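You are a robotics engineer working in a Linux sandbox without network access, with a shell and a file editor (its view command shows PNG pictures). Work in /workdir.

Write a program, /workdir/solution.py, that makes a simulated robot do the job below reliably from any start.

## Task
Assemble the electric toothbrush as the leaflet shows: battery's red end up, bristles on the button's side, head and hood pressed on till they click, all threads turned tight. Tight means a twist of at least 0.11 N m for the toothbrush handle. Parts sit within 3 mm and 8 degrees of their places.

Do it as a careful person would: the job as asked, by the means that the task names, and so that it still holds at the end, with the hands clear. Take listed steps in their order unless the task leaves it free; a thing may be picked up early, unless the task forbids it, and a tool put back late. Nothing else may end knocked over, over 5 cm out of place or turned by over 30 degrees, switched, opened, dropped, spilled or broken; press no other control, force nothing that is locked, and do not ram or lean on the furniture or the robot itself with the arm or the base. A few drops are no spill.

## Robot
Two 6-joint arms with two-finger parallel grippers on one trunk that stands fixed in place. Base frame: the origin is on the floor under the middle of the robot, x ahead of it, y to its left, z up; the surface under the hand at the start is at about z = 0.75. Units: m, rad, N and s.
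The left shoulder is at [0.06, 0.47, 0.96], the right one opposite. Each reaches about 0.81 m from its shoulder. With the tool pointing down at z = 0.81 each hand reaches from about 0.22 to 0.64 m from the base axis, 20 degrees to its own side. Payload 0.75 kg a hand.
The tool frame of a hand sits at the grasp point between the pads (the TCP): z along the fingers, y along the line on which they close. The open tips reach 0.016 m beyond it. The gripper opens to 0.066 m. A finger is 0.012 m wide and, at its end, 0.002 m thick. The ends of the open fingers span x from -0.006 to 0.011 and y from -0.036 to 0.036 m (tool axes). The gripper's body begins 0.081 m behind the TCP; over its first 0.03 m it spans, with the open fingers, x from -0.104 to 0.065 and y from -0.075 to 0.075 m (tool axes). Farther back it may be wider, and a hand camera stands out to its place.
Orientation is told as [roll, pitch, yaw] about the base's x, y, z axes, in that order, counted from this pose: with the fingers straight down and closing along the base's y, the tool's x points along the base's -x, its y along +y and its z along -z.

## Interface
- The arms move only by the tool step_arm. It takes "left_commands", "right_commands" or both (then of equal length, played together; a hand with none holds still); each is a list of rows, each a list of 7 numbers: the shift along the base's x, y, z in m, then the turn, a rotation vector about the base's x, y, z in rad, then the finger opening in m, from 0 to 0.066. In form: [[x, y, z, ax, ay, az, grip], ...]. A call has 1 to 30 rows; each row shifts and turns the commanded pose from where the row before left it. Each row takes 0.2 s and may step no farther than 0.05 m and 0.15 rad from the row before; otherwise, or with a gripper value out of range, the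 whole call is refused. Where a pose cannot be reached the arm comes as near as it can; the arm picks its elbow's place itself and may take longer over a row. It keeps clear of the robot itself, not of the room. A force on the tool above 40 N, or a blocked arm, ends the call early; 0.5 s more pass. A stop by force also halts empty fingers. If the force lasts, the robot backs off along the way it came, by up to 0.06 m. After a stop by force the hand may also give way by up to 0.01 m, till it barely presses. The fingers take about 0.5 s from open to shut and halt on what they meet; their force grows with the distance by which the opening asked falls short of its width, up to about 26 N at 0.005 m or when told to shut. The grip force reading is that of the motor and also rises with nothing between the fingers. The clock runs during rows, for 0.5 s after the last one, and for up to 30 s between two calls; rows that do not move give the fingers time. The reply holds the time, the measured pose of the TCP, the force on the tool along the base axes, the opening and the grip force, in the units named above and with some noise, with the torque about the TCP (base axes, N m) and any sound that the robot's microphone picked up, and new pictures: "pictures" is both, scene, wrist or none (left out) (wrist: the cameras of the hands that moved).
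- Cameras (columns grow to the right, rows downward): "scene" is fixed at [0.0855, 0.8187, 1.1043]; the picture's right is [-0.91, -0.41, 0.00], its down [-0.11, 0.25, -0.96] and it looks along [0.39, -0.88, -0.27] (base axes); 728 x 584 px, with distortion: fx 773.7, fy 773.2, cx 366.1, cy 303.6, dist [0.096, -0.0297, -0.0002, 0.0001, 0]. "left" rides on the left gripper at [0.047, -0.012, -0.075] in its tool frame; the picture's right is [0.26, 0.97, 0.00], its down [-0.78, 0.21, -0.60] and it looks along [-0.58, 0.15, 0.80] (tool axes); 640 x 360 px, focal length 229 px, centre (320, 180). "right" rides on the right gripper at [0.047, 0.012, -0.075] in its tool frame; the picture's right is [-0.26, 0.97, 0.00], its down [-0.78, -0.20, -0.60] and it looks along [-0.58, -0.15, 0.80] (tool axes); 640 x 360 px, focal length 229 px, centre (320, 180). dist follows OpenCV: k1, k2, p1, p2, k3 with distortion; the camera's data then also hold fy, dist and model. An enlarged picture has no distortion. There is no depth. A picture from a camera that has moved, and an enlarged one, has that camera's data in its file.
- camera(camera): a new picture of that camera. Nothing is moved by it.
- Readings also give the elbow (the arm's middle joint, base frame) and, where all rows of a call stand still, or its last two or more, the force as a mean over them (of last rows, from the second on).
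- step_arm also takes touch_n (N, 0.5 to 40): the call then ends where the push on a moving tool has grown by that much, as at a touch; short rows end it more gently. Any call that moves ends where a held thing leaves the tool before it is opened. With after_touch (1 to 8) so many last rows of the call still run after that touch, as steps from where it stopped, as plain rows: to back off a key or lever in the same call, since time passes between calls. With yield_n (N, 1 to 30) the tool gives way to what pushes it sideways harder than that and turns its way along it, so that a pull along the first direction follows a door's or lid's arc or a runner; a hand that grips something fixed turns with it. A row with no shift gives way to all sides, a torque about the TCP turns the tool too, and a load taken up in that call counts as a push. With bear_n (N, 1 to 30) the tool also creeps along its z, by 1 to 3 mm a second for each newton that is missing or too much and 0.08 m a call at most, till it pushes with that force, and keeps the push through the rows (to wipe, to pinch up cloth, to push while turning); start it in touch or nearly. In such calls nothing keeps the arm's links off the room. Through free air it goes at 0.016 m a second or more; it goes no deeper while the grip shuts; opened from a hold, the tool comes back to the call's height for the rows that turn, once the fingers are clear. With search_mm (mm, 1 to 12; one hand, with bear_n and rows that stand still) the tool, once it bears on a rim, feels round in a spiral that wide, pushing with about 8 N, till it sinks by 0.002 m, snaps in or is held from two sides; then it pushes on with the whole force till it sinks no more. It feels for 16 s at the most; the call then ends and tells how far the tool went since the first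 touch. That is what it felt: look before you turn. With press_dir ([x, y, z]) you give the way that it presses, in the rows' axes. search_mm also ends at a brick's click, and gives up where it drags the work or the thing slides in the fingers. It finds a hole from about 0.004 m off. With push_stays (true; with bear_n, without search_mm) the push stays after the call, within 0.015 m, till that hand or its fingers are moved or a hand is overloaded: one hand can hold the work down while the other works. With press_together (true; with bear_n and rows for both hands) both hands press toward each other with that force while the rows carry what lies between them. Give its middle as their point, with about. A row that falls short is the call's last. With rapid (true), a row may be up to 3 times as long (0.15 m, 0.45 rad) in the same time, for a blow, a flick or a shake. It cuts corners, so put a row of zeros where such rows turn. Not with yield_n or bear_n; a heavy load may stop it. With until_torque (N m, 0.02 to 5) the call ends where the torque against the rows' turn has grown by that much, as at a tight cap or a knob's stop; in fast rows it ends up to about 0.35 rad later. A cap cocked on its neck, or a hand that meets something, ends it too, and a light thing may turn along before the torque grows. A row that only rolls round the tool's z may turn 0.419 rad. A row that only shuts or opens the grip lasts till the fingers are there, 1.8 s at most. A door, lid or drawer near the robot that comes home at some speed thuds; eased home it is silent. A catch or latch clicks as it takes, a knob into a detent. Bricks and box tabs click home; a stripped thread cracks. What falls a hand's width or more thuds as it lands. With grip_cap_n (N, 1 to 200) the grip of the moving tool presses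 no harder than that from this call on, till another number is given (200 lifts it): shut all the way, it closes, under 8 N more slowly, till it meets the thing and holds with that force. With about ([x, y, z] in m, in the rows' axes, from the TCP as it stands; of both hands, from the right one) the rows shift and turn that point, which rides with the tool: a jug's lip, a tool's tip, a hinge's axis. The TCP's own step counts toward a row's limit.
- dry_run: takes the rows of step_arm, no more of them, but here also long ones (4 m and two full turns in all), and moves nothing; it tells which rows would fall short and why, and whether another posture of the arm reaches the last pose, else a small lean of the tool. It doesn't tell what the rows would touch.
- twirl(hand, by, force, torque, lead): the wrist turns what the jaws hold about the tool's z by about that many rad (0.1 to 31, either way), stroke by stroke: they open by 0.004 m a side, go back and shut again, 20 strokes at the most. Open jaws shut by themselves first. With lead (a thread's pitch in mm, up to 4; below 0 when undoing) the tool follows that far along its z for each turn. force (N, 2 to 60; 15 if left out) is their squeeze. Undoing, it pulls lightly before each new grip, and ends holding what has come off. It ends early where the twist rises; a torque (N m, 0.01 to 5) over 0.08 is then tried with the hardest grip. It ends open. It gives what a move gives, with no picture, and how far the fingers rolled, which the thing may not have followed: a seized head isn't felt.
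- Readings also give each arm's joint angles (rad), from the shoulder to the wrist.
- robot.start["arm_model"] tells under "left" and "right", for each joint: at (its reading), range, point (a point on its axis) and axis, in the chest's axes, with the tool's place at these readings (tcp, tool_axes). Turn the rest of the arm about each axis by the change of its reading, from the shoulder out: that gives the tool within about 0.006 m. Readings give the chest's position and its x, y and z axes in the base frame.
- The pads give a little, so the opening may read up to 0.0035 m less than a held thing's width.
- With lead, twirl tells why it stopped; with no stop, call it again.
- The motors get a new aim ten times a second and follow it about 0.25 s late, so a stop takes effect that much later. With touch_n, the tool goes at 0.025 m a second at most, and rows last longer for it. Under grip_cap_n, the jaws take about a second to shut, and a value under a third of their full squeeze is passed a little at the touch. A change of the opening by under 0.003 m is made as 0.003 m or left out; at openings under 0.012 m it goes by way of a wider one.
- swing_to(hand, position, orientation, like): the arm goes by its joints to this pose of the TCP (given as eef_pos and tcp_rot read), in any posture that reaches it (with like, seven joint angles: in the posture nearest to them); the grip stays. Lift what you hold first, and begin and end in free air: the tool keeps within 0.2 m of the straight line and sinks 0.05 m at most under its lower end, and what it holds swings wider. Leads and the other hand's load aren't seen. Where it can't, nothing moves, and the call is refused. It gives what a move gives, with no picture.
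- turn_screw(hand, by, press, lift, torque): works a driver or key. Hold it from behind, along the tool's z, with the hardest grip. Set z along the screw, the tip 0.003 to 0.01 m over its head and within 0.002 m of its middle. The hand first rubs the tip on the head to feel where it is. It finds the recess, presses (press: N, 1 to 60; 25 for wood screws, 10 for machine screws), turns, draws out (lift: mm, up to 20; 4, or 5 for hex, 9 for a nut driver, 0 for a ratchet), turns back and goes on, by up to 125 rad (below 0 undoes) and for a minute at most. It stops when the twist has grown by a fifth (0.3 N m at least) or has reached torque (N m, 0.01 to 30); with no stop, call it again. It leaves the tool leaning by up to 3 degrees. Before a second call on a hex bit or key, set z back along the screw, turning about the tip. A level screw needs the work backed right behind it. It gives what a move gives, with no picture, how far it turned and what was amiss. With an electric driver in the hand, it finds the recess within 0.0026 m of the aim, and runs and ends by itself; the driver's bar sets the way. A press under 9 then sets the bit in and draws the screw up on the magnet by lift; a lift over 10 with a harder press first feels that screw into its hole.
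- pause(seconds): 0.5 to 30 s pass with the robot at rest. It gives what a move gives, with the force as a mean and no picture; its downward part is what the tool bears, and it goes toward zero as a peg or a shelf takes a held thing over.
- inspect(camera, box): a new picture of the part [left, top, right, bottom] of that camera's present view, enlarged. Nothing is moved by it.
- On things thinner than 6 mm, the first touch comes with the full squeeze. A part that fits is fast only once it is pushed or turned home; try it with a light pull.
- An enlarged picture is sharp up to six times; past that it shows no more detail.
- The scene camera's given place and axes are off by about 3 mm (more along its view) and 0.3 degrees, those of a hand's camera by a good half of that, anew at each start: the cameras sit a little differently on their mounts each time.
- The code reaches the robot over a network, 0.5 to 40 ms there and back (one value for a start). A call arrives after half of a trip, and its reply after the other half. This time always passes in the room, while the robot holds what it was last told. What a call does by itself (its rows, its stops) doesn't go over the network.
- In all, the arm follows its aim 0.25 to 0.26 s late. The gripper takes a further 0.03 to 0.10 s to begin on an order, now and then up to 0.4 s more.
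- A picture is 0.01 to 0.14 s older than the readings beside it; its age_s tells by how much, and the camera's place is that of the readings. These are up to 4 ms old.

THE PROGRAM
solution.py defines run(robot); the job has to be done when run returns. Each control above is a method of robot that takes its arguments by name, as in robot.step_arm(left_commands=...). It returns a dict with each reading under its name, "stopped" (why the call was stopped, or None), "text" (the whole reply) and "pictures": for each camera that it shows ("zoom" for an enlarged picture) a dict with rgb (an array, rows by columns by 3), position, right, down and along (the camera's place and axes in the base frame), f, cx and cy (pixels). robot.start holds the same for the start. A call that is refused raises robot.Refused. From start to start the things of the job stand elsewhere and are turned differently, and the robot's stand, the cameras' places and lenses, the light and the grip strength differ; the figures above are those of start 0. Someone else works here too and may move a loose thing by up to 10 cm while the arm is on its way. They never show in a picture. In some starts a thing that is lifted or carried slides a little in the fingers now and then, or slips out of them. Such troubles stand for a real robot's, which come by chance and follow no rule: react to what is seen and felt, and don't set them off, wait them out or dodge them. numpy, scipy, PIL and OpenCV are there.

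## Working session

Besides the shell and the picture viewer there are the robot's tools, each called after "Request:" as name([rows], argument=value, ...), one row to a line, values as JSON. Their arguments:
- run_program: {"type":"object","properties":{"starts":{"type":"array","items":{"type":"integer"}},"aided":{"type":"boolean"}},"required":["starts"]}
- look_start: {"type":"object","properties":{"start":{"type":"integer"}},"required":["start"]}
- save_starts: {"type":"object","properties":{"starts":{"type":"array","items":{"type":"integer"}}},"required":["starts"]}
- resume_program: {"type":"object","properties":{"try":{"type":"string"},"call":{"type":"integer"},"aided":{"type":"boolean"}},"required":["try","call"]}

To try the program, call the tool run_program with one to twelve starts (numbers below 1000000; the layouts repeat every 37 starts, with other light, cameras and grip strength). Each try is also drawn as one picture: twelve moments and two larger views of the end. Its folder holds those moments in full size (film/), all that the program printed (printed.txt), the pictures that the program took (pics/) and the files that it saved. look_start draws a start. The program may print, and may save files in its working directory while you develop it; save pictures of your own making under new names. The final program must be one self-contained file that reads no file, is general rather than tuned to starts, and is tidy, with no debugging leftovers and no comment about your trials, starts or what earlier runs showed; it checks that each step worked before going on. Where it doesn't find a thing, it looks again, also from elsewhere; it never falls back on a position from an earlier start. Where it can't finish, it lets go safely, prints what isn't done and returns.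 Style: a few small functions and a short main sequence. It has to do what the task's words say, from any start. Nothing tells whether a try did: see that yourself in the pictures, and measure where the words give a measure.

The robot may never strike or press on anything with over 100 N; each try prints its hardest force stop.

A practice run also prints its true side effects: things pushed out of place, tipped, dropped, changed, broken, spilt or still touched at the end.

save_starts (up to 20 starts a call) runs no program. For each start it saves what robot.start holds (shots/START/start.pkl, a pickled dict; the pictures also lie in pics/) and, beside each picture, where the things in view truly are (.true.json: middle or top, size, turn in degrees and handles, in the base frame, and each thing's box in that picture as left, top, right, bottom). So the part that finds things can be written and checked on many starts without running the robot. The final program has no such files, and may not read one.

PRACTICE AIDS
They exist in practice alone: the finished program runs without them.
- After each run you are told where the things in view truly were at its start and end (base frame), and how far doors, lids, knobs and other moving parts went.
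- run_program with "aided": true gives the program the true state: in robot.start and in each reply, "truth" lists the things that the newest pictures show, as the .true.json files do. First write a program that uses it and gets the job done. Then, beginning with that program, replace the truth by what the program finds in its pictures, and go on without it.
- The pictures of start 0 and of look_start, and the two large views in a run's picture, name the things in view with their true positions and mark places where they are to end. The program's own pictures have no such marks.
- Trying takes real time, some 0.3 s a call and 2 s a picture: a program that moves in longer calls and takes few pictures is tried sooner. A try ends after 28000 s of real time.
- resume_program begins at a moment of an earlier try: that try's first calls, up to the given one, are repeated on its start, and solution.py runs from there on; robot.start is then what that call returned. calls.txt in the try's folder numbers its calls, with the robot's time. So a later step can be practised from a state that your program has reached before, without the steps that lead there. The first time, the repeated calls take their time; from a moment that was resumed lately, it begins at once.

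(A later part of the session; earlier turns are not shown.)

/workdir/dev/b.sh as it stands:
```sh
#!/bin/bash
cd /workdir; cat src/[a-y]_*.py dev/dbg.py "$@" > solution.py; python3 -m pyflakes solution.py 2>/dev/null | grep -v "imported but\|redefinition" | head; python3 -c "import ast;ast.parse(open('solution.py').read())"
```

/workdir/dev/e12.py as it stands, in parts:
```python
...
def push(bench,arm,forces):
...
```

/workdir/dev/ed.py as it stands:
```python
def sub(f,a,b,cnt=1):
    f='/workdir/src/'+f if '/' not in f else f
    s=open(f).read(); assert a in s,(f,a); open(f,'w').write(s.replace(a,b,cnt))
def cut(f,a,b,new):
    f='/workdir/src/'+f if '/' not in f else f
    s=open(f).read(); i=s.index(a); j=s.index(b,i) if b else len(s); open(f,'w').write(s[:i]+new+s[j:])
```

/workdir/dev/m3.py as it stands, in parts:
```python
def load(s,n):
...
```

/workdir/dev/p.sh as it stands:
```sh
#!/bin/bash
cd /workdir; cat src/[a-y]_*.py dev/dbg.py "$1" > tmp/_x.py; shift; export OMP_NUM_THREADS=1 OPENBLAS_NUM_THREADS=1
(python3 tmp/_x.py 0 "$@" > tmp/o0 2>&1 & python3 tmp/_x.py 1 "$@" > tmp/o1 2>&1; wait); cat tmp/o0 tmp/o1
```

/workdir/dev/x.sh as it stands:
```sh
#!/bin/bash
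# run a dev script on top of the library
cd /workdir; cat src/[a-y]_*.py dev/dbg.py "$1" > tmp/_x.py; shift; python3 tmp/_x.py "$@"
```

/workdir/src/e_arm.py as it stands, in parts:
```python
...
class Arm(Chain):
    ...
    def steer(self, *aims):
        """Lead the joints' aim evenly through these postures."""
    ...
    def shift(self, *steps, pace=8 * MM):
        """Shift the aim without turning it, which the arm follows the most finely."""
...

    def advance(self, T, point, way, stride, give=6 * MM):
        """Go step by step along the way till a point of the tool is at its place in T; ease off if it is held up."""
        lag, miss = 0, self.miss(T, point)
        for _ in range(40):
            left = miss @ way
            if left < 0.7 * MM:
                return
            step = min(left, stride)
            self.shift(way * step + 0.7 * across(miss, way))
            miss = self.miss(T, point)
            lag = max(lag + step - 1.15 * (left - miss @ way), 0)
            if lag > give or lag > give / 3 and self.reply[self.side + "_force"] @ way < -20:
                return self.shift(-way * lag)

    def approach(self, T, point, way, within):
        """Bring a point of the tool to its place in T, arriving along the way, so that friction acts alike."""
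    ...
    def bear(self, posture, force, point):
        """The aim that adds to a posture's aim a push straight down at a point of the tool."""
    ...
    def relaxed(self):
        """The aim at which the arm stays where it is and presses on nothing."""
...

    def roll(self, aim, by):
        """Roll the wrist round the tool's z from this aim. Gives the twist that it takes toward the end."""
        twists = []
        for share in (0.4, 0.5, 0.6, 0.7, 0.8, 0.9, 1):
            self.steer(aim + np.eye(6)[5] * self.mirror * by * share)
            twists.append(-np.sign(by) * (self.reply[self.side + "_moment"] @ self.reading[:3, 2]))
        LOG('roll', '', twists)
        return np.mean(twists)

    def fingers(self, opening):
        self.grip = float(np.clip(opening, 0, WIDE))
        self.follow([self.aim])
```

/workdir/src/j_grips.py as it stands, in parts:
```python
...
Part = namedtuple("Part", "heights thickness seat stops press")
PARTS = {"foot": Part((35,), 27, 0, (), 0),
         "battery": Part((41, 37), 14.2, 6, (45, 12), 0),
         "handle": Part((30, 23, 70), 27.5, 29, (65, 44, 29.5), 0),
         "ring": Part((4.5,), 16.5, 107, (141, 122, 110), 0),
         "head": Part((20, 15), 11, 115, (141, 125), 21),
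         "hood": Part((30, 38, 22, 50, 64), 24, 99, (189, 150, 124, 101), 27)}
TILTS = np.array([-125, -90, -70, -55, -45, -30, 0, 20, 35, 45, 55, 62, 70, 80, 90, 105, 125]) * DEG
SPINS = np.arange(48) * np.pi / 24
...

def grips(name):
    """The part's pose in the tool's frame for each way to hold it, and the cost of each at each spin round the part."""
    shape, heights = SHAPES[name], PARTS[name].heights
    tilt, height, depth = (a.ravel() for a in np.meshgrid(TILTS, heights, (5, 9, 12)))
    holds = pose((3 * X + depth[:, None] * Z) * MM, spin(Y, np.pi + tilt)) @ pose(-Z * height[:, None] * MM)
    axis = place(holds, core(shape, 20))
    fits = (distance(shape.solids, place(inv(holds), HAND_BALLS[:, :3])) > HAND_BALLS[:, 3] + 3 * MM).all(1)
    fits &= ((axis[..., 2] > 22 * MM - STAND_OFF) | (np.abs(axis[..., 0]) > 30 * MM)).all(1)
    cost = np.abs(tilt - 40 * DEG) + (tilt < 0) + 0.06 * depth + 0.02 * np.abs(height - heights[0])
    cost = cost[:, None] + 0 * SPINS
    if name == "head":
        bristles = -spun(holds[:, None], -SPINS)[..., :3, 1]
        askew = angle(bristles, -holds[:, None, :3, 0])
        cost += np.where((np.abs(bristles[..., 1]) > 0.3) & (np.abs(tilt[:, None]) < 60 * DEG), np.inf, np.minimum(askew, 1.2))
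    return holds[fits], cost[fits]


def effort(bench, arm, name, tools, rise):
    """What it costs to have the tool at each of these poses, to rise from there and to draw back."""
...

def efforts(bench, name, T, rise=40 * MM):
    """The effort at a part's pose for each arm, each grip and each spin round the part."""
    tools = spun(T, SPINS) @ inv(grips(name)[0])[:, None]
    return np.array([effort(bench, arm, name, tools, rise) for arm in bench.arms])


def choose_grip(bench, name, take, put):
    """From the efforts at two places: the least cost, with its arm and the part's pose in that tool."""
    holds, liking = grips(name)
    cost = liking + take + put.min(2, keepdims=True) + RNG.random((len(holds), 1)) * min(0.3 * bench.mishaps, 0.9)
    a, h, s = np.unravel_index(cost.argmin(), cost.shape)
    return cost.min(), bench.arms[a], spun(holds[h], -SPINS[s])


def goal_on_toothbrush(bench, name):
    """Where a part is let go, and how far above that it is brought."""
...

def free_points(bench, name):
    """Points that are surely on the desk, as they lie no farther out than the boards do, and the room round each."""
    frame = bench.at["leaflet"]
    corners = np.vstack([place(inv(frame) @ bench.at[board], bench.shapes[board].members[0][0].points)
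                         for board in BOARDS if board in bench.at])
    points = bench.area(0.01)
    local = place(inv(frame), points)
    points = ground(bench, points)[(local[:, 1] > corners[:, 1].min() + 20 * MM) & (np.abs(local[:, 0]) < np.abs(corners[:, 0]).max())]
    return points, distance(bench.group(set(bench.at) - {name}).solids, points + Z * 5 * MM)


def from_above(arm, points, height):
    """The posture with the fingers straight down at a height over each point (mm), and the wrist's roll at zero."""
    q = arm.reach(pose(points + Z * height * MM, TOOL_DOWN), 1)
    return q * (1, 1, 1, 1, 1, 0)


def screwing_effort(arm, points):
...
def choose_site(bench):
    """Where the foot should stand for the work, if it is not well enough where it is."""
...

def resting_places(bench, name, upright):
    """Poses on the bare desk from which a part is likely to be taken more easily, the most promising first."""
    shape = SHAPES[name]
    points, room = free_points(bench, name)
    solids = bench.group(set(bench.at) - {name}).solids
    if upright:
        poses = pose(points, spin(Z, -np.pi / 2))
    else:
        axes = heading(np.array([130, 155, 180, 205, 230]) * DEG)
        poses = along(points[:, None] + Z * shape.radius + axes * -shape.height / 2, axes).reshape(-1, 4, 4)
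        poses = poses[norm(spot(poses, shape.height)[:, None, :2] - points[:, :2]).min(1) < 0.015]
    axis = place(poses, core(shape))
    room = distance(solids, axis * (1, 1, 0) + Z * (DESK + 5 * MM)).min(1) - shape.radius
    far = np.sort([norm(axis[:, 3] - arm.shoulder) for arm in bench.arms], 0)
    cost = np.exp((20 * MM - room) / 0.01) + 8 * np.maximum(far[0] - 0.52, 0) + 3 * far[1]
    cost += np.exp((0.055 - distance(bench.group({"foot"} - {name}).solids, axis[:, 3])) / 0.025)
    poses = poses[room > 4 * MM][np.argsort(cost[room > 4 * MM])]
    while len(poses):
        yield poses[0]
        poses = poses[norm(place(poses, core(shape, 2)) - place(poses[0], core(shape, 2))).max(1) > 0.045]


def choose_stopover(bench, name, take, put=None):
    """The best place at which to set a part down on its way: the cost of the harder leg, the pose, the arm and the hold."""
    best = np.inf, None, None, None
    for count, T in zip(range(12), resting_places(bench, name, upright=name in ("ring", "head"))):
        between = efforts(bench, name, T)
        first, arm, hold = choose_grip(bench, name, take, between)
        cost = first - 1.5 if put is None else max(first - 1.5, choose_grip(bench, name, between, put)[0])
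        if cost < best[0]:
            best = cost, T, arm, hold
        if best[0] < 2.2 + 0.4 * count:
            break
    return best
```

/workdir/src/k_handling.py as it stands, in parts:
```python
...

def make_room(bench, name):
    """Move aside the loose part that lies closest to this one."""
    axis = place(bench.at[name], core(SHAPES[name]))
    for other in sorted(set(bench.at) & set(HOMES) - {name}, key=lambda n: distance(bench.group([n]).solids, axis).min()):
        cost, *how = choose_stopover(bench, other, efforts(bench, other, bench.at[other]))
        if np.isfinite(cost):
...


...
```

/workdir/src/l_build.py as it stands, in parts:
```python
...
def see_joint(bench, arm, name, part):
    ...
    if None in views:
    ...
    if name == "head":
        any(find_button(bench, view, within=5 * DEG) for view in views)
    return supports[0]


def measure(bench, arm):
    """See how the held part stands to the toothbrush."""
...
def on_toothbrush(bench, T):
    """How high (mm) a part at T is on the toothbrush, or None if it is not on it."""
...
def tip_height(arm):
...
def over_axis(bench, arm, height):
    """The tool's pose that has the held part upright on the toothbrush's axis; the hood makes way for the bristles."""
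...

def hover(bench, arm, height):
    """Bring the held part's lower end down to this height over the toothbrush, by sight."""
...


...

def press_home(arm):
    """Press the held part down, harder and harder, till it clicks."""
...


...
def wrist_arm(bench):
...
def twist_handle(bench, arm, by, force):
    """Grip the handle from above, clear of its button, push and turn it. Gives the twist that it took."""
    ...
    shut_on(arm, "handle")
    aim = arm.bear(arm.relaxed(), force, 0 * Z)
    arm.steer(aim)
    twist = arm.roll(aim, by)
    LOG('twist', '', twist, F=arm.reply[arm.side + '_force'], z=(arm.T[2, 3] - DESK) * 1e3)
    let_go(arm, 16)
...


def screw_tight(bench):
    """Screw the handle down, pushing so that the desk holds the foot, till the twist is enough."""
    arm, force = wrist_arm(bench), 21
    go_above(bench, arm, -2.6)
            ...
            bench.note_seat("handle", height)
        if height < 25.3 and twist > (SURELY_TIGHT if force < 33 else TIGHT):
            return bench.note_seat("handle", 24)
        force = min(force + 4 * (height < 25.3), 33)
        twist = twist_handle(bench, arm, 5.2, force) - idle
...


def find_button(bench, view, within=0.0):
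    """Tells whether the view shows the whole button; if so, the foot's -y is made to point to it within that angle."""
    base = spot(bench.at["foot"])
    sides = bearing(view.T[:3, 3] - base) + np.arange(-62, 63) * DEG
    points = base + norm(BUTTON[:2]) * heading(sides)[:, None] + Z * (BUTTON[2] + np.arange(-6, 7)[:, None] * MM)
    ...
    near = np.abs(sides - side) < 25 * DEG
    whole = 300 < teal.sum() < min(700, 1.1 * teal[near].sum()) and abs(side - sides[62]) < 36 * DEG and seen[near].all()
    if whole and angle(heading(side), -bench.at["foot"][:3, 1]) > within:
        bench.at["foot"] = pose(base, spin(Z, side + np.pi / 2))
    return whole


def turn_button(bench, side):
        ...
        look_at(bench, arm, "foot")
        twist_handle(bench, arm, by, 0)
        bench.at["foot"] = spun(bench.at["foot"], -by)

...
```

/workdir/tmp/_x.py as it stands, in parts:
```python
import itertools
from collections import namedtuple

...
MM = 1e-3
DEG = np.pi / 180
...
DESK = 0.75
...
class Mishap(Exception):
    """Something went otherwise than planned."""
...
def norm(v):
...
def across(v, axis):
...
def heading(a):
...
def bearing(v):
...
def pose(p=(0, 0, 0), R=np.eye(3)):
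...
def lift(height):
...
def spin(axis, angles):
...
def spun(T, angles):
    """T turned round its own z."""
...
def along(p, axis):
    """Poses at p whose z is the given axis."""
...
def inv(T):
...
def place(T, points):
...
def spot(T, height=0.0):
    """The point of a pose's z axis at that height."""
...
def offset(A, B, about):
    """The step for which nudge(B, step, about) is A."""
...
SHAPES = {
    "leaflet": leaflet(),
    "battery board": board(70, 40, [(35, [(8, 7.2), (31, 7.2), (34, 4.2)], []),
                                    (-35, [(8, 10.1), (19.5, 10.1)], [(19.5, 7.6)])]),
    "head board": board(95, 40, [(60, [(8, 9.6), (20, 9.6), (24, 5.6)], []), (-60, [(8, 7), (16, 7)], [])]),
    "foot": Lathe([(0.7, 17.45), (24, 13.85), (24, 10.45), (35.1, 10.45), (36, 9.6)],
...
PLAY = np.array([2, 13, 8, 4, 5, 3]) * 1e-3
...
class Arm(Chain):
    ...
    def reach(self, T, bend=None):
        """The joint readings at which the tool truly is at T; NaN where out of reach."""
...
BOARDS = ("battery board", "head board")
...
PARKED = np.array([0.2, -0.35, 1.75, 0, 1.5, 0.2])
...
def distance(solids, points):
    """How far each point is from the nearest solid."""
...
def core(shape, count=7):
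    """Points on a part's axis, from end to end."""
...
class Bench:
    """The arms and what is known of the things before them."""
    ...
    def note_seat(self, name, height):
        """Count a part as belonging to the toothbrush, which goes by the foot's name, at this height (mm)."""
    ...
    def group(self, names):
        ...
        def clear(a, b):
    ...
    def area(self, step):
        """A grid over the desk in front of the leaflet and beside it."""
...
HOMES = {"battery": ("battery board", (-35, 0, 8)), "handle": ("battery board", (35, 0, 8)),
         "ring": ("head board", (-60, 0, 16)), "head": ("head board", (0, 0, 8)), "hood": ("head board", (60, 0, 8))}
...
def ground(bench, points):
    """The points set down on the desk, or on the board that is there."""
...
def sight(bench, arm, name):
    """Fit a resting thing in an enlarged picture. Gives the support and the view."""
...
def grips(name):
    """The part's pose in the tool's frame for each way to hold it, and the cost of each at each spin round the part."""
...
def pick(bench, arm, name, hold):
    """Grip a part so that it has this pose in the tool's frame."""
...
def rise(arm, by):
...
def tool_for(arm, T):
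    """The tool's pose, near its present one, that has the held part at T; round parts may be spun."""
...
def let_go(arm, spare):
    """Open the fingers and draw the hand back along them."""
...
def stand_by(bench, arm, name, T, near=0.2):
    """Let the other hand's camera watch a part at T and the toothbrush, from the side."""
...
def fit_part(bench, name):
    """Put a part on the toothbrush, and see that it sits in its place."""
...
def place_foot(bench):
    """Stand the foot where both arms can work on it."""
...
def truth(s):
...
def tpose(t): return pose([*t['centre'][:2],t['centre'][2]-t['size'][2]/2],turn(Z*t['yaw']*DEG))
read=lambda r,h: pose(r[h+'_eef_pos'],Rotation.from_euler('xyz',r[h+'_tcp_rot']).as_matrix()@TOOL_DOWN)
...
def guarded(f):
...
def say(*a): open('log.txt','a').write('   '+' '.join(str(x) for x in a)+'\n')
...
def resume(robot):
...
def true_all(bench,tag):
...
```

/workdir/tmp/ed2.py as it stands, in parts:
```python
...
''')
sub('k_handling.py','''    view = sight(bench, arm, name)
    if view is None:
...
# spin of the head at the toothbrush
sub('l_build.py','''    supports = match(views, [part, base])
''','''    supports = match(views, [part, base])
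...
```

```bash
cd /workdir; cat > tmp/ed3.py <<'EOF'
from ed import *
cut('l_build.py','def find_button','    base = spot(bench.at["foot"])\n    sides','''def find_button(bench, view):
    """Tells whether the view shows the whole button; if so, the foot's -y is made to point to it."""
''')
cut('l_build.py','    whole = 300','    return whole','''    whole = 400 < teal.sum() < min(700, 1.1 * teal[near].sum()) and abs(side - sides[62]) < 38 * DEG and seen[near].all()
    if whole:
        bench.at["foot"] = pose(base, spin(Z, side + np.pi / 2))
''')
sub('l_build.py','find_button(bench, view, within=5 * DEG)','find_button(bench, view)')
cut('e_arm.py','    def advance(','            self.shift(way * step','''    def advance(self, T, point, way, stride, give=6 * MM, within=np.inf):
        """Go step by step along the way till a point of the tool is at its place in T. Go slowly while it is not
        within that distance of its line, and ease off if it is held up."""
        lag, miss = 0, self.miss(T, point)
        for _ in range(60):
            left = miss @ way
            if left < 0.7 * MM:
                return
            step = min(left, stride if norm(across(miss, way)) < within else stride / 6)
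''')
cut('e_arm.py','    def roll(','    def fingers','''    def push(self, force):
        """Push straight down till the force reads that much. Gives the aim."""
        aim = self.relaxed()
        self.steer(aim)
        for _ in range(8):
            lack = force - self.reply[self.side + "_force"][2]
            if lack > 1.5:
                aim = self.bear(aim, min(0.7 * lack, 10), 0 * Z)
                self.steer(aim)
        return aim

    def roll(self, aim, by):
        """Roll the wrist round the tool's z from this aim. Gives the twist that it takes toward the end."""
        twists = []
        for share in (0.4, 0.5, 0.6, 0.7, 0.8, 0.9, 1):
            self.steer(aim + np.eye(6)[5] * self.mirror * by * share)
            twists.append(-np.sign(by) * (self.reply[self.side + "_moment"] @ self.reading[:3, 2]))
        LOG('roll', '', twists)
        return np.mean(twists)

''')
sub('l_build.py','''    aim = arm.bear(arm.relaxed(), force, 0 * Z)
    arm.steer(aim)
    twist = arm.roll(aim, by)
''','''    twist = arm.roll(arm.push(force), by)
''')
sub('l_build.py','arm, force = wrist_arm(bench), 21','arm, force = wrist_arm(bench), 23')
sub('l_build.py','force < 33','force < 32')
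sub('l_build.py','force = min(force + 4 * (height < 25.3), 33)','force = min(force + 3 * (height < 25.3), 32)')
sub('l_build.py','twist_handle(bench, arm, by, 0)','twist_handle(bench, arm, by, -np.inf)')
cut('l_build.py','def hover(','def press_home','''def misalignment(bench, arm, height):
    """How far the held part's lower end is off the toothbrush's axis (mm), and how far it is turned amiss (degrees)."""
    T, tip = over_axis(bench, arm, height), spot(arm.hold)
    return norm(arm.miss(T, tip)[:2]) / MM, norm(offset(T, arm.T, tip)[3:] * (1, 1, 0.7)) / DEG


def hover(bench, arm, height):
    """Bring the held part's lower end down to this height over the toothbrush, by sight."""
    for _ in range(5):
        measure(bench, arm)
        if max(misalignment(bench, arm, height)) < 1.8 and abs(tip_height(arm) - height) < 4:
            return
        arm.approach(over_axis(bench, arm, height), spot(arm.hold), -Z, 2 * MM)


def sink(bench, arm, height):
    """Lower the held part to this height, more firmly while it is seen to be centred. Tells whether it got there."""
    for give in (6, 8, 10):
        arm.advance(over_axis(bench, arm, height), spot(arm.hold), -Z, 2.5 * MM, give * MM, 1.1 * MM)
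        measure(bench, arm)
        aside, askew = misalignment(bench, arm, height)
        if arm.clicked or tip_height(arm) < height + 2.7:
            return arm.clicked or arm.load != "head" or askew < 3
        if aside > 1.2:
            break
    return False


def thread_on(bench, arm):
    """Get the held part down onto the toothbrush, from stop to stop; where it catches, lift it and aim anew."""
    first, *stops = PARTS[arm.load].stops
    for _ in range(6):
        if on_toothbrush(bench, arm.T @ arm.hold) is None:
            hover(bench, arm, first)
        else:
            measure(bench, arm)
        if all(tip_height(arm) < height or sink(bench, arm, height) for height in stops):
            return
        LOG('caught', arm.load, at=tip_height(arm), amiss=misalignment(bench, arm, 0))
        rise(arm, (first + 10 - tip_height(arm)) * MM)
    raise Mishap(f"the {arm.load} does not go on")


''')
sub('j_grips.py','(189, 150, 124, 101)','(189, 150, 118, 102.5)')
cut('j_grips.py','def free_points','def from_above','''def surely_on_desk(bench, points, margin):
    """Whether each point lies no farther out than the boards do, by a margin."""
    frame = inv(bench.at["leaflet"])
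    corners = np.vstack([place(frame @ bench.at[name], SHAPES[name].members[0][0].points) for name in BOARDS])
    x, y, _ = np.moveaxis(place(frame, points), -1, 0)
    return (y > corners[:, 1].min() + margin) & (x > corners[:, 0].min() + margin) & (x < corners[:, 0].max() - margin)


def free_points(bench, name):
    """Points that are surely on the desk, and the room round each."""
    points = bench.area(0.01)
    points = ground(bench, points[surely_on_desk(bench, points, 15 * MM)])
    return points, distance(bench.group(set(bench.at) - {name}).solids, points + Z * 5 * MM)


''')
sub('j_grips.py','''        poses = poses[norm(spot(poses, shape.height)[:, None, :2] - points[:, :2]).min(1) < 0.015]
''','''        poses = poses[surely_on_desk(bench, place(poses, core(shape, 2)), 0).all(1)]
''')
EOF
PYTHONPATH=dev python3 tmp/ed3.py; cat > dev/t3.py <<'EOF'
class R:
    Refused=KeyError
LOG=lambda *a,**k: None
def tp(n,t,flip):
    if t['tilt']<20: return tpose(t)
    h=SHAPES[n].height; ax=heading((t['yaw']+90+180*flip)*DEG)*np.sin(t['tilt']*DEG)+Z*np.cos(t['tilt']*DEG)
    return along(np.array(t['centre'])-ax*h/2,ax)
def setup(s):
    r=R(); r.start=pickle.load(open(f'shots/{s}/start.pkl','rb')); b=Bench(r); th=truth(s); b.unexplored=0
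    for a in b.arms: a.q=PARKED
    b.at={n:tp(n,t,0) for n,t in th.items()}; L=b.at['leaflet']; b.at['leaflet']=pose((*L[:2,3],DESK),L[:3,:3]); return b,th
if __name__=='__main__' and sys.argv[1] in '01':
  for s in ([int(a) for a in sys.argv[2:]] or list(range(37)))[int(sys.argv[1])::2]:
    b,th=setup(s); t0=time.time()
    out=f'{s:2d}'; site=choose_site(b)
    if site is not None:
        c,arm,hold=choose_grip(b,'foot',efforts(b,'foot',b.at['foot']),efforts(b,'foot',site)); out+=f' foot{c:.1f}'; b.at['foot']=site
    out+=f" top{min(screwing_effort(a,spot(b.at['foot'])) for a in b.arms):.1f}"
    for n in ('battery','handle','ring','head','hood'):
        if n=='head': b.at['foot']=pose(spot(b.at['foot']),spin(Z,-np.pi/2))
        if n in th:
            put=efforts(b,n,*goal_on_toothbrush(b,n)); out+=' |'
            for flip in range(1+(th[n]['tilt']>20)):
                b.at[n]=tp(n,th[n],flip); take=efforts(b,n,b.at[n]); c,arm,hold=choose_grip(b,n,take,put)
                out+=f' {c:.1f}' if c<9 else ' X'
                if c>4: out+=f'({choose_stopover(b,n,take,put)[0]:.1f})' if take.min()<9 else '(NOTAKE)'
            del b.at[n]
        else: out+=' | -'
        b.note_seat(n,24 if n=='handle' else PARTS[n].seat)
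    print(out,f'{time.time()-t0:.0f}s',flush=True)
EOF
time dev/p.sh dev/t3.py
```

```text
 0 top0.0 | X(2.4) 2.9 | 1.4 1.6 | 1.3 | 1.1 | 2.4 6.4(4.3) 14s
 2 top0.0 | 1.0 | 1.8 2.1 | 1.2 | 5.1(1.0) | 3.2 1.7 8s
 4 top0.0 | 1.1 | 1.0 2.7 | 1.4 | 1.5 | 2.9 4.0(2.3) 9s
 6 top0.0 | 1.1 | 1.0 3.2 | 1.3 | 1.3 | 2.3 2.3 8s
 8 top0.0 | X(1.8) 2.7 | 1.2 X(1.8) | 1.3 | 1.6 | 1.3 11s
10 foot0.8 top0.0 | 1.2 | 1.5 1.5 | 1.6 | 3.3 | 2.4 1.2 10s
12 foot0.8 top0.2 | 1.0 | 2.4 1.8 | 1.5 | X(inf) | 1.6 1.7 12s
14 top0.0 | X(3.7) 5.8(1.9) | 2.5 3.2 | 1.5 | 1.0 | 2.4 1.7 11s
16 foot0.8 top0.2 | 1.7 3.1 | 1.3 2.6 | 1.7 | X(1.1) | 1.4 2.5 9s
18 foot0.8 top0.0 | 0.9 | 2.0 1.3 | 1.6 | 1.2 | 1.6 2.1 10s
20 foot0.7 top0.0 | X(2.1) 3.1 | 2.1 1.2 | 1.5 | 1.1 | 1.9 1.9 11s
22 top0.0 | 1.0 | 1.8 1.0 | 1.3 | 0.9 | 4.1(4.4) 4.2(4.4) 17s
24 top0.0 | 1.1 | 1.3 1.6 | 1.3 | 1.2 | 1.8 1.7 9s
26 top0.2 | 2.4 X(NOTAKE) | 1.9 1.1 | 1.7 | 1.6 | 1.8 2.5 9s
28 top0.0 | X(NOTAKE) X(NOTAKE) | 1.1 1.6 | 1.2 | 1.8 | 2.3 1.6 9s
30 top0.0 | 1.2 | 1.3 1.7 | 1.5 | 1.0 | 1.4 2.4 9s
32 top0.0 | 1.1 | 1.3 2.1 | 2.1 | 0.9 | 1.9 1.7 9s
34 foot1.0 top0.0 | 3.2 2.0 | 2.1 3.2 | 1.4 | 1.5 | 2.1 2.1 11s
36 top0.0 | 1.1 | 1.9 1.6 | 1.5 | 1.0 | 2.1 2.3 9s
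 1 top0.0 | 1.8 2.0 | 3.2 1.6 | 1.2 | X(inf) | 1.7 1.6 13s
 3 top0.0 | 0.9 | X(1.5) 2.2 | 1.5 | 1.1 | 2.0 1.6 8s
 5 top0.0 | 1.1 | 1.5 1.9 | 1.5 | 1.3 | 1.5 2.1 9s
 7 top0.0 | 1.1 | 2.3 1.3 | 1.4 | 1.2 | 1.3 8s
 9 top0.0 | 1.1 | 2.3 1.3 | 1.4 | 1.0 | 1.8 1.8 9s
11 top0.1 | 1.0 | 1.9 1.5 | 1.3 | 1.2 | 3.1 X(inf) 16s
13 top0.0 | 1.1 | 1.5 1.7 | 1.3 | 1.1 | 1.8 2.3 9s
15 top0.2 | 0.8 | 1.2 2.6 | 1.7 | 1.4 | 1.7 1.8 8s
17 top0.0 | 1.1 | 2.0 3.8 | 1.5 | 1.3 | 1.4 2.8 9s
19 foot0.9 top0.0 | 1.1 | 3.2 2.4 | 1.5 | 1.5 | 1.8 1.7 10s
21 top0.0 | 1.1 | 1.8 2.6 | 1.3 | 1.2 | 1.5 1.9 11s
23 top0.1 | 2.9 2.5 | 2.3 1.1 | 1.6 | 1.9 | 1.9 1.5 10s
25 top0.0 | 1.7 7.9(1.8) | 1.7 1.4 | 1.5 | 0.9 | 2.8 1.7 9s
27 foot0.7 top0.1 | 0.8 | 1.7 1.6 | 1.4 | 1.1 | 1.4 2.4 9s
29 foot0.7 top0.0 | 1.1 | 1.4 2.0 | 1.5 | 1.4 | 1.5 10s
31 top0.0 | 1.1 | 4.3(1.6) 1.7 | 1.4 | 1.3 | 2.0 1.8 9s
33 foot1.0 top0.0 | X(2.3) 2.2 | 2.3 1.8 | 1.5 | 0.9 | 1.7 2.1 12s
35 top0.0 | 1.1 | 1.8 4.3(2.4) | 1.4 | 1.2 | 1.8 2.3 12s
real	3m16.552s
user	6m3.851s
sys	0m7.808s
```

```bash
cd /workdir; cat > tmp/ed4.py <<'EOF'
from ed import *
cut('k_handling.py','def make_room',None,'''def direct_grip(bench, name):
    """The best way to take a part to the toothbrush at once, and the efforts at both ends."""
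    take, put = efforts(bench, name, bench.at[name]), efforts(bench, name, *goal_on_toothbrush(bench, name))
    return choose_grip(bench, name, take, put), take, put


def make_room(bench, name):
    """Move aside the loose part that hinders this one the most."""
    axis, hindrances = place(bench.at[name], core(SHAPES[name])), []
    for other in set(bench.at) & set(HOMES) - {name}:
        apart = distance(bench.group([other]).solids, axis).min()
        T = bench.at.pop(other)
        (cost, _, _), take, _ = direct_grip(bench, name)
        bench.at[other] = T
        hindrances.append((min(cost, take.min() + 6, 12) + 20 * apart, other))
    for _, other in sorted(hindrances):
        cost, *how = choose_stopover(bench, other, efforts(bench, other, bench.at[other]), shun=name)
        if np.isfinite(cost):
            return move(bench, other, *how)


def plan_grip(bench, name):
    """The arm and the hold that take a part to the toothbrush; things are moved first where there is no good one."""
    if name not in bench.at:
        raise Mishap(f"the {name} is not to be found")
    for changes_left in (3, 2, 1, 0):
        (cost, arm, hold), take, put = direct_grip(bench, name)
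        LOG('grip', name, cost=min(cost, 99), tilt=np.arctan2(-hold[0, 2], -hold[2, 2]) / DEG, left=arm.mirror < 0, take=min(take.min(), 99))
        if cost < 4.5 or not changes_left:
            break
        detour, *how = choose_stopover(bench, name, take, put)
        if detour < min(cost - 1.5, 7):
            move(bench, name, *how)
        elif cost < 7:
            break
        else:
            make_room(bench, name)
    if np.isinf(cost):
        raise Mishap(f"the {name} cannot be brought to the toothbrush")
    return arm, hold
''')
sub('j_grips.py','def resting_places(bench, name, upright):','def resting_places(bench, name, upright, shun="foot"):')
sub('j_grips.py','''bench.group({"foot"} - {name}).solids''','''bench.group({"foot", shun} - {name}).solids''')
sub('j_grips.py','def choose_stopover(bench, name, take, put=None):','def choose_stopover(bench, name, take, put=None, shun="foot"):')
sub('j_grips.py','''resting_places(bench, name, upright=name in ("ring", "head")))''','''resting_places(bench, name, name in ("ring", "head"), shun))''')
EOF
PYTHONPATH=dev python3 tmp/ed4.py; cat > dev/t12.py <<'EOF'
exec(open('dev/t3.py').read().split("if __name__")[0])
OUT=[]
def move(b,name,T,arm,hold):
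    OUT.append(f"[{name}->{(place(inv(b.at['leaflet']),spot(T,SHAPES[name].height/2))[:2]*1e3).round().astype(int).tolist()}]"); b.at[name]=T
LOG=lambda tag,n,*a,**k: OUT.append(f"{k['cost']:.1f}/{k['take']:.1f}") if tag=='grip' else None
for a in sys.argv[2:][int(sys.argv[1])::2]:
    s,n,flip=a.split(','); b,th=setup(int(s)); t0=time.time(); OUT.clear(); place_foot(b)
    for m in ('battery','handle','ring','head','hood'):
        if m==n: break
        del b.at[m]; b.note_seat(m,24 if m=='handle' else PARTS[m].seat)
    b.at[n]=tp(n,th[n],int(flip))
    try: plan_grip(b,n)
    except Mishap as e: OUT.append('FAIL')
    print(a,*OUT,f'{time.time()-t0:.0f}s',flush=True)
EOF
time dev/p.sh dev/t12.py 28,battery,0 28,battery,1 26,battery,1 1,head,0 12,head,0 11,hood,1 0,hood,1 14,battery,0
```

```text
28,battery,0 99.0/99.0 [handle->[-40, -220]] 4.2/0.3 11s
26,battery,1 99.0/99.0 [handle->[-50, -180]] 99.0/3.1 [handle->[-50, -180]] 99.0/3.1 [handle->[-50, -180]] 99.0/3.1 FAIL 26s
12,head,0 [foot->[-40, -250]] 99.0/0.4 [hood->[10, -180]] 0.9/0.0 9s
0,hood,1 6.5/0.7 [hood->[40, -230]] 2.4/0.4 9s
28,battery,1 99.0/99.0 [handle->[-40, -220]] 99.0/0.7 [handle->[-40, -220]] 99.0/0.7 [handle->[-40, -220]] 99.0/0.7 FAIL 30s
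1,head,0 99.0/0.1 [hood->[-50, -260]] 1.5/0.0 10s
11,hood,1 99.0/0.2 99.0/0.2 99.0/0.2 99.0/0.2 FAIL 31s
14,battery,0 99.0/0.9 [battery->[-70, -150]] 1.9/0.4 3s
real	1m14.117s
user	2m1.502s
sys	0m6.650s
```

```bash
cd /workdir; cat > dev/t13.py <<'EOF'
exec(open('dev/t12.py').read().split("for a in sys.argv")[0])
def desc(n,E):
    H=grips(n)[0]; t=np.round(np.arctan2(-H[:,0,2],-H[:,2,2])/DEG).astype(int)
    return ' '.join('LR'[a]+':'+','.join(f"{x}({E[a][t==x].min():.1f})" for x in sorted(set(t)) if E[a][t==x].min()<9) for a in(0,1))
for a in sys.argv[2:][int(sys.argv[1])::2]:
    s,n,flip=a.split(','); b,th=setup(int(s)); place_foot(b)
    for m in ('battery','handle','ring','head','hood'):
        if m==n: break
        del b.at[m]; b.note_seat(m,24 if m=='handle' else PARTS[m].seat)
    b.at[n]=tp(n,th[n],int(flip))
    if n=='battery': make_room(b,n)
    c,take,put=direct_grip(b,n); print(a,'at',spot(b.at[n]),b.at[n][:3,2],'foot',spot(b.at['foot']),'\n take',desc(n,take),'\n put',desc(n,put))
    for k,T in zip(range(12),resting_places(b,n,False)):
        if k%3==0: print('  ',spot(T)[:2],round(bearing(T[:3,2])/DEG),desc(n,efforts(b,n,T)))
EOF
time dev/p.sh dev/t13.py 11,hood,1 28,battery,1 26,battery,1
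```

```text
11,hood,1 at [ 0.473 -0.02   0.771] [ 0.5   -0.866 -0.017] foot [0.549 0.203 0.75 ] 
 take L:-125(1.1),125(0.5) R:-125(0.6),-90(0.2),-70(0.4),-55(0.7),-45(1.0),55(0.5),62(0.4),70(0.3),80(0.2),90(0.3),105(0.5),125(1.0) 
 put L:-90(0.9),-70(1.1),-55(0.9),-45(0.7),-30(0.5),20(0.1),35(0.3),45(0.8),55(1.0),62(1.2),70(0.6),80(0.1),90(0.0),105(0.0) R:
   [0.48  0.232] -130 L:-90(0.2),-70(0.5),-55(0.8),-45(1.0),55(0.5),62(0.4),70(0.3),80(0.2),90(0.2),105(0.7) R:
   [0.503 0.188] -155 L:-90(1.2),-70(0.4),-55(0.9),-45(1.3),55(0.7),62(0.5),70(0.4),80(0.3),90(0.4),105(1.5) R:
   [0.665 0.409] 180 L:-90(0.6),-70(0.6),-55(5.1),62(3.1),70(1.5),80(1.4),90(1.3) R:
   [0.543 0.252] 180 L:-90(0.2),-70(1.1),-55(1.7),-45(2.3),55(1.5),62(1.1),70(0.8),80(0.6),90(0.7) R:
26,battery,1 at [0.459 0.209 0.757] [ 1. -0.  0.] foot [0.441 0.052 0.75 ] 
 take L:-125(3.1) R: 
 put L:-55(0.9),-45(0.6),-30(0.4),0(0.1),20(0.0),35(0.6),45(0.8),55(1.1),62(0.6),70(0.3) R:-55(1.3),-45(0.8),-30(0.5),20(0.2),35(0.3),45(0.8),55(1.2),62(1.6),70(0.5)
   [ 0.551 -0.241] 130 L: R:-125(0.8),-90(0.4),-70(0.8),80(0.8),90(0.5),105(0.7),125(1.2)
   [ 0.598 -0.231] 155 L: R:-90(0.5),-55(1.5),80(0.8),90(0.8)
   [ 0.437 -0.013] 180 L:-90(0.5),-70(0.6),-55(1.1),-45(1.6),62(0.8),70(0.7),80(0.6),90(0.8) R:-90(0.4),-70(0.6),-55(1.2),-45(1.7),62(0.8),70(0.7),80(0.6),90(0.6)
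   [ 0.487 -0.023] 180 L:-55(1.0),-45(1.5),55(0.9),62(0.8),70(0.9),80(1.1) R:-90(0.6),-70(0.6),-55(1.1),-45(1.7),55(1.0),62(0.8),70(0.7),80(0.7),90(0.9)
28,battery,1 at [0.377 0.302 0.757] [0.974 0.225 0.   ] foot [0.387 0.071 0.75 ] 
 take L:-125(3.2),-90(0.7),90(0.8),105(1.5),125(3.8) R: 
 put L:-55(1.6),-45(0.5),-30(0.3),0(0.0),20(0.1),35(0.6),45(0.8),55(1.0),62(0.6) R:-55(1.4),-45(0.8),-30(0.5),20(0.0),35(0.4),45(0.8),55(1.3),62(1.6),70(1.9)
   [ 0.445 -0.188] 130 L: R:-125(0.7),-90(0.4),-70(0.8),62(0.9),70(0.5),80(0.4),90(0.4),105(0.7),125(1.2)
   [0.315 0.09 ] -130 L:-90(0.5),-70(1.1),80(0.6),90(0.3),105(0.6),125(1.3) R:-90(0.5),-70(0.7),80(1.2),90(1.0)
   [0.322 0.09 ] 155 L:-90(0.3),90(1.0),105(0.9) R:
   [ 0.512 -0.158] -155 L: R:-90(0.5),-70(1.2),55(5.6),62(3.5),70(1.6),80(0.9),90(1.1)
real	0m10.872s
user	0m16.573s
sys	0m0.871s
```

```bash
cd /workdir; cat > tmp/ed5.py <<'EOF'
from ed import *
sub('a_geom.py','import itertools\n','import functools\nimport itertools\n')
sub('j_grips.py','def grips(name):','@functools.lru_cache(None)\ndef grips(name):')
cut('j_grips.py','def efforts(','def choose_grip','''def efforts(bench, name, T, rise=40 * MM, coarse=1):
    """The effort at a part's pose for each arm, each grip and each spin round the part."""
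    tools = spun(T, SPINS[::coarse]) @ inv(grips(name)[0])[:, None]
    return np.repeat([effort(bench, arm, name, tools, rise) for arm in bench.arms], coarse, 2)


''')
sub('j_grips.py','''        axes = heading(np.array([130, 155, 180, 205, 230]) * DEG)''','''        axes = heading(np.arange(90, 271, 30) * DEG)''')
sub('j_grips.py','''    far = np.sort([norm(axis[:, 3] - arm.shoulder) for arm in bench.arms], 0)
    cost = np.exp((20 * MM - room) / 0.01) + 8 * np.maximum(far[0] - 0.52, 0) + 3 * far[1]
''','''    far = np.sort([norm(axis[:, 3] - arm.shoulder) for arm in bench.arms], 0)
    cost = np.exp((16 * MM - room) / 0.01) + 8 * np.maximum(far[0] - 0.52, 0) + 3 * far[1] + 0.5 * poses[:, 0, 2]
''')
cut('j_grips.py','def choose_stopover',None,'''def choose_stopover(bench, name, take, put=None, shun="foot"):
    """The best place at which to set a part down on its way: the cost of the harder leg, the pose, the arm and the hold."""
    best = np.inf, None, None, None
    places = resting_places(bench, name, name in ("ring", "head"), shun)
    for count, T in zip(range(90 * np.isfinite(take.min())), places):
        between = efforts(bench, name, T, coarse=1 if name == "head" else 4)
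        first, arm, hold = choose_grip(bench, name, take, between)
        onward = 0 if put is None else min(choose_grip(bench, name, between, put)[0], 6 + between.min())
        cost = max(first - 1.5, onward) + 0.01 * count
        if cost < best[0]:
            best = cost, T, arm, hold
        if best[0] < 2.2 + 0.04 * count:
            break
    return best
''')
cut('k_handling.py','def make_room',None,'''def hindrances(bench, name):
    """For each other loose part, about what this one would cost without it; the least first."""
    axis, found = place(bench.at[name], core(SHAPES[name])), []
    for other in sorted(set(bench.at) & set(HOMES) - {name}):
        apart = distance(bench.group([other]).solids, axis).min()
        T = bench.at.pop(other)
        (cost, _, _), take, _ = direct_grip(bench, name)
        bench.at[other] = T
        found.append((min(cost + 0.5, take.min() + 7 + 20 * apart, 12 + 20 * apart), other))
    return sorted(found)


def improve(bench, name, cost, take, put):
    """Move a part that is hard to get, or one that hinders it. Tells whether that was worth doing."""
    detour, *way_round = choose_stopover(bench, name, take, put)
    for promise, other in sorted([(detour + 2 * (name == "head"), name), *hindrances(bench, name)]):
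        if promise < cost - 1.5:
            first, *how = (detour, *way_round) if other == name else choose_stopover(
                bench, other, efforts(bench, other, bench.at[other]), shun=name)
            if np.isfinite(first):
                move(bench, other, *how)
                return True
    return False


def plan_grip(bench, name):
    """The arm and the hold that take a part to the toothbrush; things are moved first where there is no good one."""
    if name not in bench.at:
        raise Mishap(f"the {name} is not to be found")
    for changes_left in (3, 2, 1, 0):
        (cost, arm, hold), take, put = direct_grip(bench, name)
        LOG('grip', name, cost=min(cost, 99), tilt=np.arctan2(-hold[0, 2], -hold[2, 2]) / DEG, left=arm.mirror < 0, take=min(take.min(), 99))
        if cost < 4.5 or not (changes_left and improve(bench, name, cost, take, put)):
            break
    if np.isinf(cost):
        raise Mishap(f"the {name} cannot be brought to the toothbrush")
    return arm, hold
''')
sub('j_grips.py','''    places = resting_places(bench, name, name in ("ring", "head"), shun)
    for count, T in zip(range(90 * np.isfinite(take.min())), places):''','''    poses = resting_places(bench, name, name in ("ring", "head"), shun)
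    for count, T in zip(range(90 * int(np.isfinite(take.min()))), poses):''')
EOF
PYTHONPATH=dev python3 tmp/ed5.py; time dev/p.sh dev/t12.py 28,battery,0 28,battery,1 26,battery,1 1,head,0 12,head,0 11,hood,1 0,hood,1 14,battery,0 2,head,0 16,head,0 8,battery,0 8,handle,1 3,handle,0 0,battery,0
```

```text
28,battery,0 99.0/99.0 [handle->[-40, -220]] 4.2/0.3 6s
26,battery,1 99.0/99.0 [handle->[-40, -180]] 99.0/3.1 [handle->[-40, -180]] 99.0/3.1 [handle->[-40, -180]] 99.0/3.1 FAIL 21s
12,head,0 [foot->[-40, -250]] 99.0/0.4 [hood->[190, -130]] 0.9/0.0 11s
0,hood,1 6.5/0.7 [hood->[-190, -140]] 1.7/0.2 10s
2,head,0 5.1/0.1 [head->[50, -250]] 1.0/0.0 4s
8,battery,0 99.0/0.5 [battery->[-30, -240]] 1.8/0.3 6s
3,handle,0 99.0/0.1 [handle->[-120, -140]] 1.6/0.1 5s
28,battery,1 99.0/99.0 [handle->[-40, -220]] 99.0/0.7 [battery->[-220, -130]] 2.4/0.4 12s
1,head,0 99.0/0.1 [hood->[-40, -250]] 1.5/0.0 14s
11,hood,1 99.0/0.2 [hood->[-210, -250]] 1.7/0.2 6s
14,battery,0 99.0/0.9 [battery->[130, -140]] 2.7/0.2 8s
16,head,0 [foot->[-100, -220]] 99.0/0.2 [hood->[0, -190]] 1.6/0.0 5s
8,handle,1 99.0/0.0 [handle->[-100, -200]] 1.8/0.1 6s
0,battery,0 99.0/0.5 [battery->[-200, -140]] 1.7/0.4 5s
real	1m2.589s
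user	1m56.202s
sys	0m2.353s
```

```bash
cd /workdir; cat > tmp/ed6.py <<'EOF'
from ed import *
sub('j_grips.py','Part((41, 37), 14.2','Part((41, 37, 12), 14.2')
EOF
PYTHONPATH=dev python3 tmp/ed6.py; dev/x.sh dev/t12.py 0 26,battery,1 ; cat > dev/e14.py <<'EOF'
def main(robot):
    b=resume(robot); del b.built['head']; b.note_seat('ring',107); b.at['head']=b.at['foot']@lift(115)
    (c,arm,hold),_,_=direct_grip(b,'head'); pick(b,arm,'head',hold); true_all(b,'picked')
    stand_by(b,arm,'head',b.at['foot']@lift(115))
    for force in (-np.inf,18):
        measure(b,arm); say('amiss',misalignment(b,arm,115))
        T=over_axis(b,arm,tip_height(arm)); aim=arm.push(force); q=arm.reach(T); arm.steer(aim+q-arm.q+PLAY*np.sign(q-arm.q)*(np.abs(q-arm.q)>.01)); say('M',arm.reply[arm.side+'_moment'],arm.reply[arm.side+'_force'])
        true_all(b,'turned'); arm.steer(arm.relaxed())
    measure(b,arm); say('amiss',misalignment(b,arm,115))
    let_go(arm,22); true_all(b,'end')
run=guarded(main)
EOF
dev/b.sh dev/e14.py
```

```text
26,battery,1 99.0/0.5 [battery->[-60, -200]] 2.2/0.3 11s
```

Request:
resume_program(try="042_start48", call=473, aided=true)

```text
start 48: the program ran to its end; ended at 546 s after 3 calls; force stops 0; side effects: none; picture: runs/043_start48/film.png
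truly, at the start (base frame, m): toothbrush foot middle [0.549, 0.203, 0.768], turned -86.0 degrees; toothbrush battery middle [0.489, 0.377, 0.783], turned -85.0 degrees; colour ring middle [0.476, 0.092, 0.77], turned -75.0 degrees; toothbrush handle middle [0.517, 0.31, 0.771], turned -172.0 degrees; brush head middle [0.491, 0.034, 0.79], turned -75.0 degrees; toothbrush hood middle [0.494, -0.056, 0.77], turned 30.0 degrees; brush head board middle [0.491, 0.034, 0.762], turned -75.0 degrees; battery board middle [0.501, 0.347, 0.767], turned -98.0 degrees; toothbrush leaflet middle [0.695, 0.172, 0.883], turned -87.0 degrees; right desk drawer middle [0.54, 0.197, 0.649], slid to 0.0 (shut 0.0, open 0.35)
truly, at the end (base frame, m): toothbrush foot middle [0.455, 0.186, 0.768], turned -63.0 degrees; toothbrush battery middle [0.456, 0.186, 0.781], turned -50.0 degrees; colour ring middle [0.455, 0.186, 0.861], turned 123.0 degrees; toothbrush handle middle [0.455, 0.186, 0.828], turned -110.0 degrees; brush head middle [0.551, 0.091, 0.756], turned -88.0 degrees; toothbrush hood middle [0.493, -0.055, 0.77], turned 30.0 degrees; brush head board middle [0.49, 0.035, 0.762], turned -75.0 degrees; battery board middle [0.499, 0.347, 0.767], turned -100.0 degrees; toothbrush leaflet middle [0.695, 0.172, 0.883], turned -87.0 degrees; right desk drawer middle [0.54, 0.197, 0.649], slid to 0.0 (shut 0.0, open 0.35)
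truly, parts that move: right desk drawer slides from 0 (shut) to 350 (open) mm: 0 at the start, 0 to 0 on the way, 0 at the end; left desk drawer slides from 0 (shut) to 350 (open) mm: 0 at the start, 0 to 0 on the way, 0 at the end
from 042_start48/keep_s7.pkl 0.031
EXC Mishap('the head is not where it was') [('run', 2082), ('main', 2155), ('pick', 1516), ('look_at', 1495)]
```

```bash
cd /workdir; cat runs/043_start48/log.txt | cut -c1-200; head -3 runs/043_start48/calls.txt; tail -5 runs/043_start48/calls.txt; sed -n 470,475p runs/042_start48/calls.txt; ls runs/043_start48/film; python3 -c "
import cv2,glob,numpy as np
f=sorted(glob.glob('runs/043_start48/film/*'))
ims=[cv2.resize(cv2.imread(x),(640,480)) for x in (f[0],f[-3])]+[cv2.resize(cv2.imread('runs/043_start48/v000.jpg'),(640,480))]
cv2.imwrite('tmp/a.png',np.hstack(ims))"
```

```text
- respin  [0.17, 0.12] by=-18.0
- respin  [0.17, 0.12] by=-18.0
- respin  [0.16, 0.12] by=-18.0
0 sight head [0.17, 0.17, 0.16]
1 0.1 s camera
2 4.2 s step_arm
3 5.8 s swing_to
472 537.5 s camera
473 541.7 s step_arm
474 544.8 s step_arm
475 545.8 s swing_to
476 545.8 s inspect
470 535.6 s inspect
471 535.6 s inspect
472 537.6 s camera
473 541.9 s step_arm
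474 544.0 s swing_to
475 545.5 s swing_to
00_0s.png
01_23s.png
02_45s.png
03_100s.png
04_124s.png
05_154s.png
06_194s.png
07_243s.png
08_303s.png
09_374s.png
10_461s.png
11_546s.png
```

View /workdir/tmp/a.png

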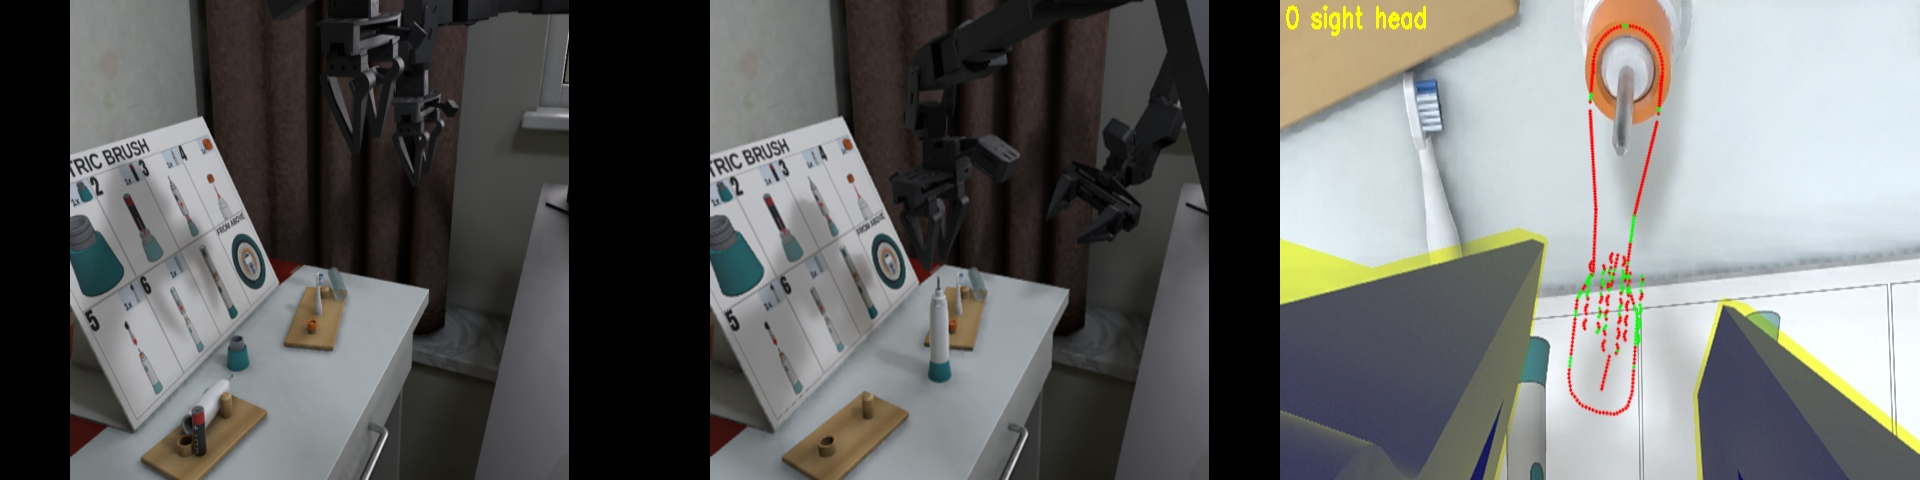

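```bash
cd /workdir; cat > dev/e14.py <<'EOF'
def main(robot):
    b=resume(robot); fit_part(b,'head'); true_all(b,'fitted')
    del b.built['head']; b.note_seat('ring',107); b.at['head']=b.at['foot']@lift(115)
    (c,arm,hold),_,_=direct_grip(b,'head'); pick(b,arm,'head',hold); true_all(b,'picked')
    stand_by(b,arm,'head',b.at['foot']@lift(115))
    for force in (-np.inf,20):
        measure(b,arm); say('amiss',misalignment(b,arm,115))
        T=tool_for(arm,spun(arm.T@arm.hold,15*DEG)); aim=arm.push(force); q=arm.reach(T); arm.steer(aim+q-arm.q+PLAY*np.sign(q-arm.q)*(np.abs(q-arm.q)>.01)); say('M',arm.reply[arm.side+'_moment'],arm.reply[arm.side+'_force'])
        true_all(b,'turned'); arm.steer(arm.relaxed())
    measure(b,arm); say('amiss',misalignment(b,arm,115))
    let_go(arm,22); true_all(b,'end')
run=guarded(main)
EOF
dev/b.sh dev/e14.py
```

```text
(no output)
```

Request:
resume_program(try="042_start48", call=439, aided=true)

```text
start 48: the program ran to its end; ended at 509 s after 1 calls; force stops 0; side effects: tb head is still touched; picture: runs/044_start48/film.png
truly, at the start (base frame, m): toothbrush foot middle [0.549, 0.203, 0.768], turned -86.0 degrees; toothbrush battery middle [0.489, 0.377, 0.783], turned -85.0 degrees; colour ring middle [0.476, 0.092, 0.77], turned -75.0 degrees; toothbrush handle middle [0.517, 0.31, 0.771], turned -172.0 degrees; brush head middle [0.491, 0.034, 0.79], turned -75.0 degrees; toothbrush hood middle [0.494, -0.056, 0.77], turned 30.0 degrees; brush head board middle [0.491, 0.034, 0.762], turned -75.0 degrees; battery board middle [0.501, 0.347, 0.767], turned -98.0 degrees; toothbrush leaflet middle [0.695, 0.172, 0.883], turned -87.0 degrees; right desk drawer middle [0.54, 0.197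, 0.649], slid to 0.0 (shut 0.0, open 0.35)
truly, at the end (base frame, m): toothbrush foot middle [0.453, 0.188, 0.768], turned -64.0 degrees; toothbrush battery middle [0.453, 0.188, 0.781], turned -51.0 degrees; colour ring middle [0.453, 0.188, 0.861], turned 121.0 degrees; toothbrush handle middle [0.453, 0.188, 0.828], turned -111.0 degrees; brush head middle [0.453, 0.187, 0.947], turned -111.0 degrees; toothbrush hood middle [0.493, -0.055, 0.77], turned 30.0 degrees; brush head board middle [0.49, 0.035, 0.762], turned -75.0 degrees; battery board middle [0.499, 0.347, 0.767], turned -100.0 degrees; toothbrush leaflet middle [0.695, 0.172, 0.883], turned -87.0 degrees; right desk drawer middle [0.54, 0.197, 0.649], slid to 0.0 (shut 0.0, open 0.35)
truly, parts that move: right desk drawer slides from 0 (shut) to 350 (open) mm: 0 at the start, 0 to 0 on the way, 0 at the end; left desk drawer slides from 0 (shut) to 350 (open) mm: 0 at the start, 0 to 0 on the way, 0 at the end
from 042_start48/keep_head_brought.pkl 0.042
EXC ValueError('cannot convert float NaN to integer') [('turn_button', 1855), ('go_above', 1798), ('travel', 929), ('route', 921), ('clear', 909)]
```

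```bash
cd /workdir; cat runs/044_start48/log.txt | awk '!/joint/ || /change/' | sed 's/change=[^ ]* //; s/foot\[[^ ]* ring[^ ]* //; s/hood\[.*//' | cut -c1-170
```

```text
cat: runs/044_start48/log.txt: No such file or directory
```

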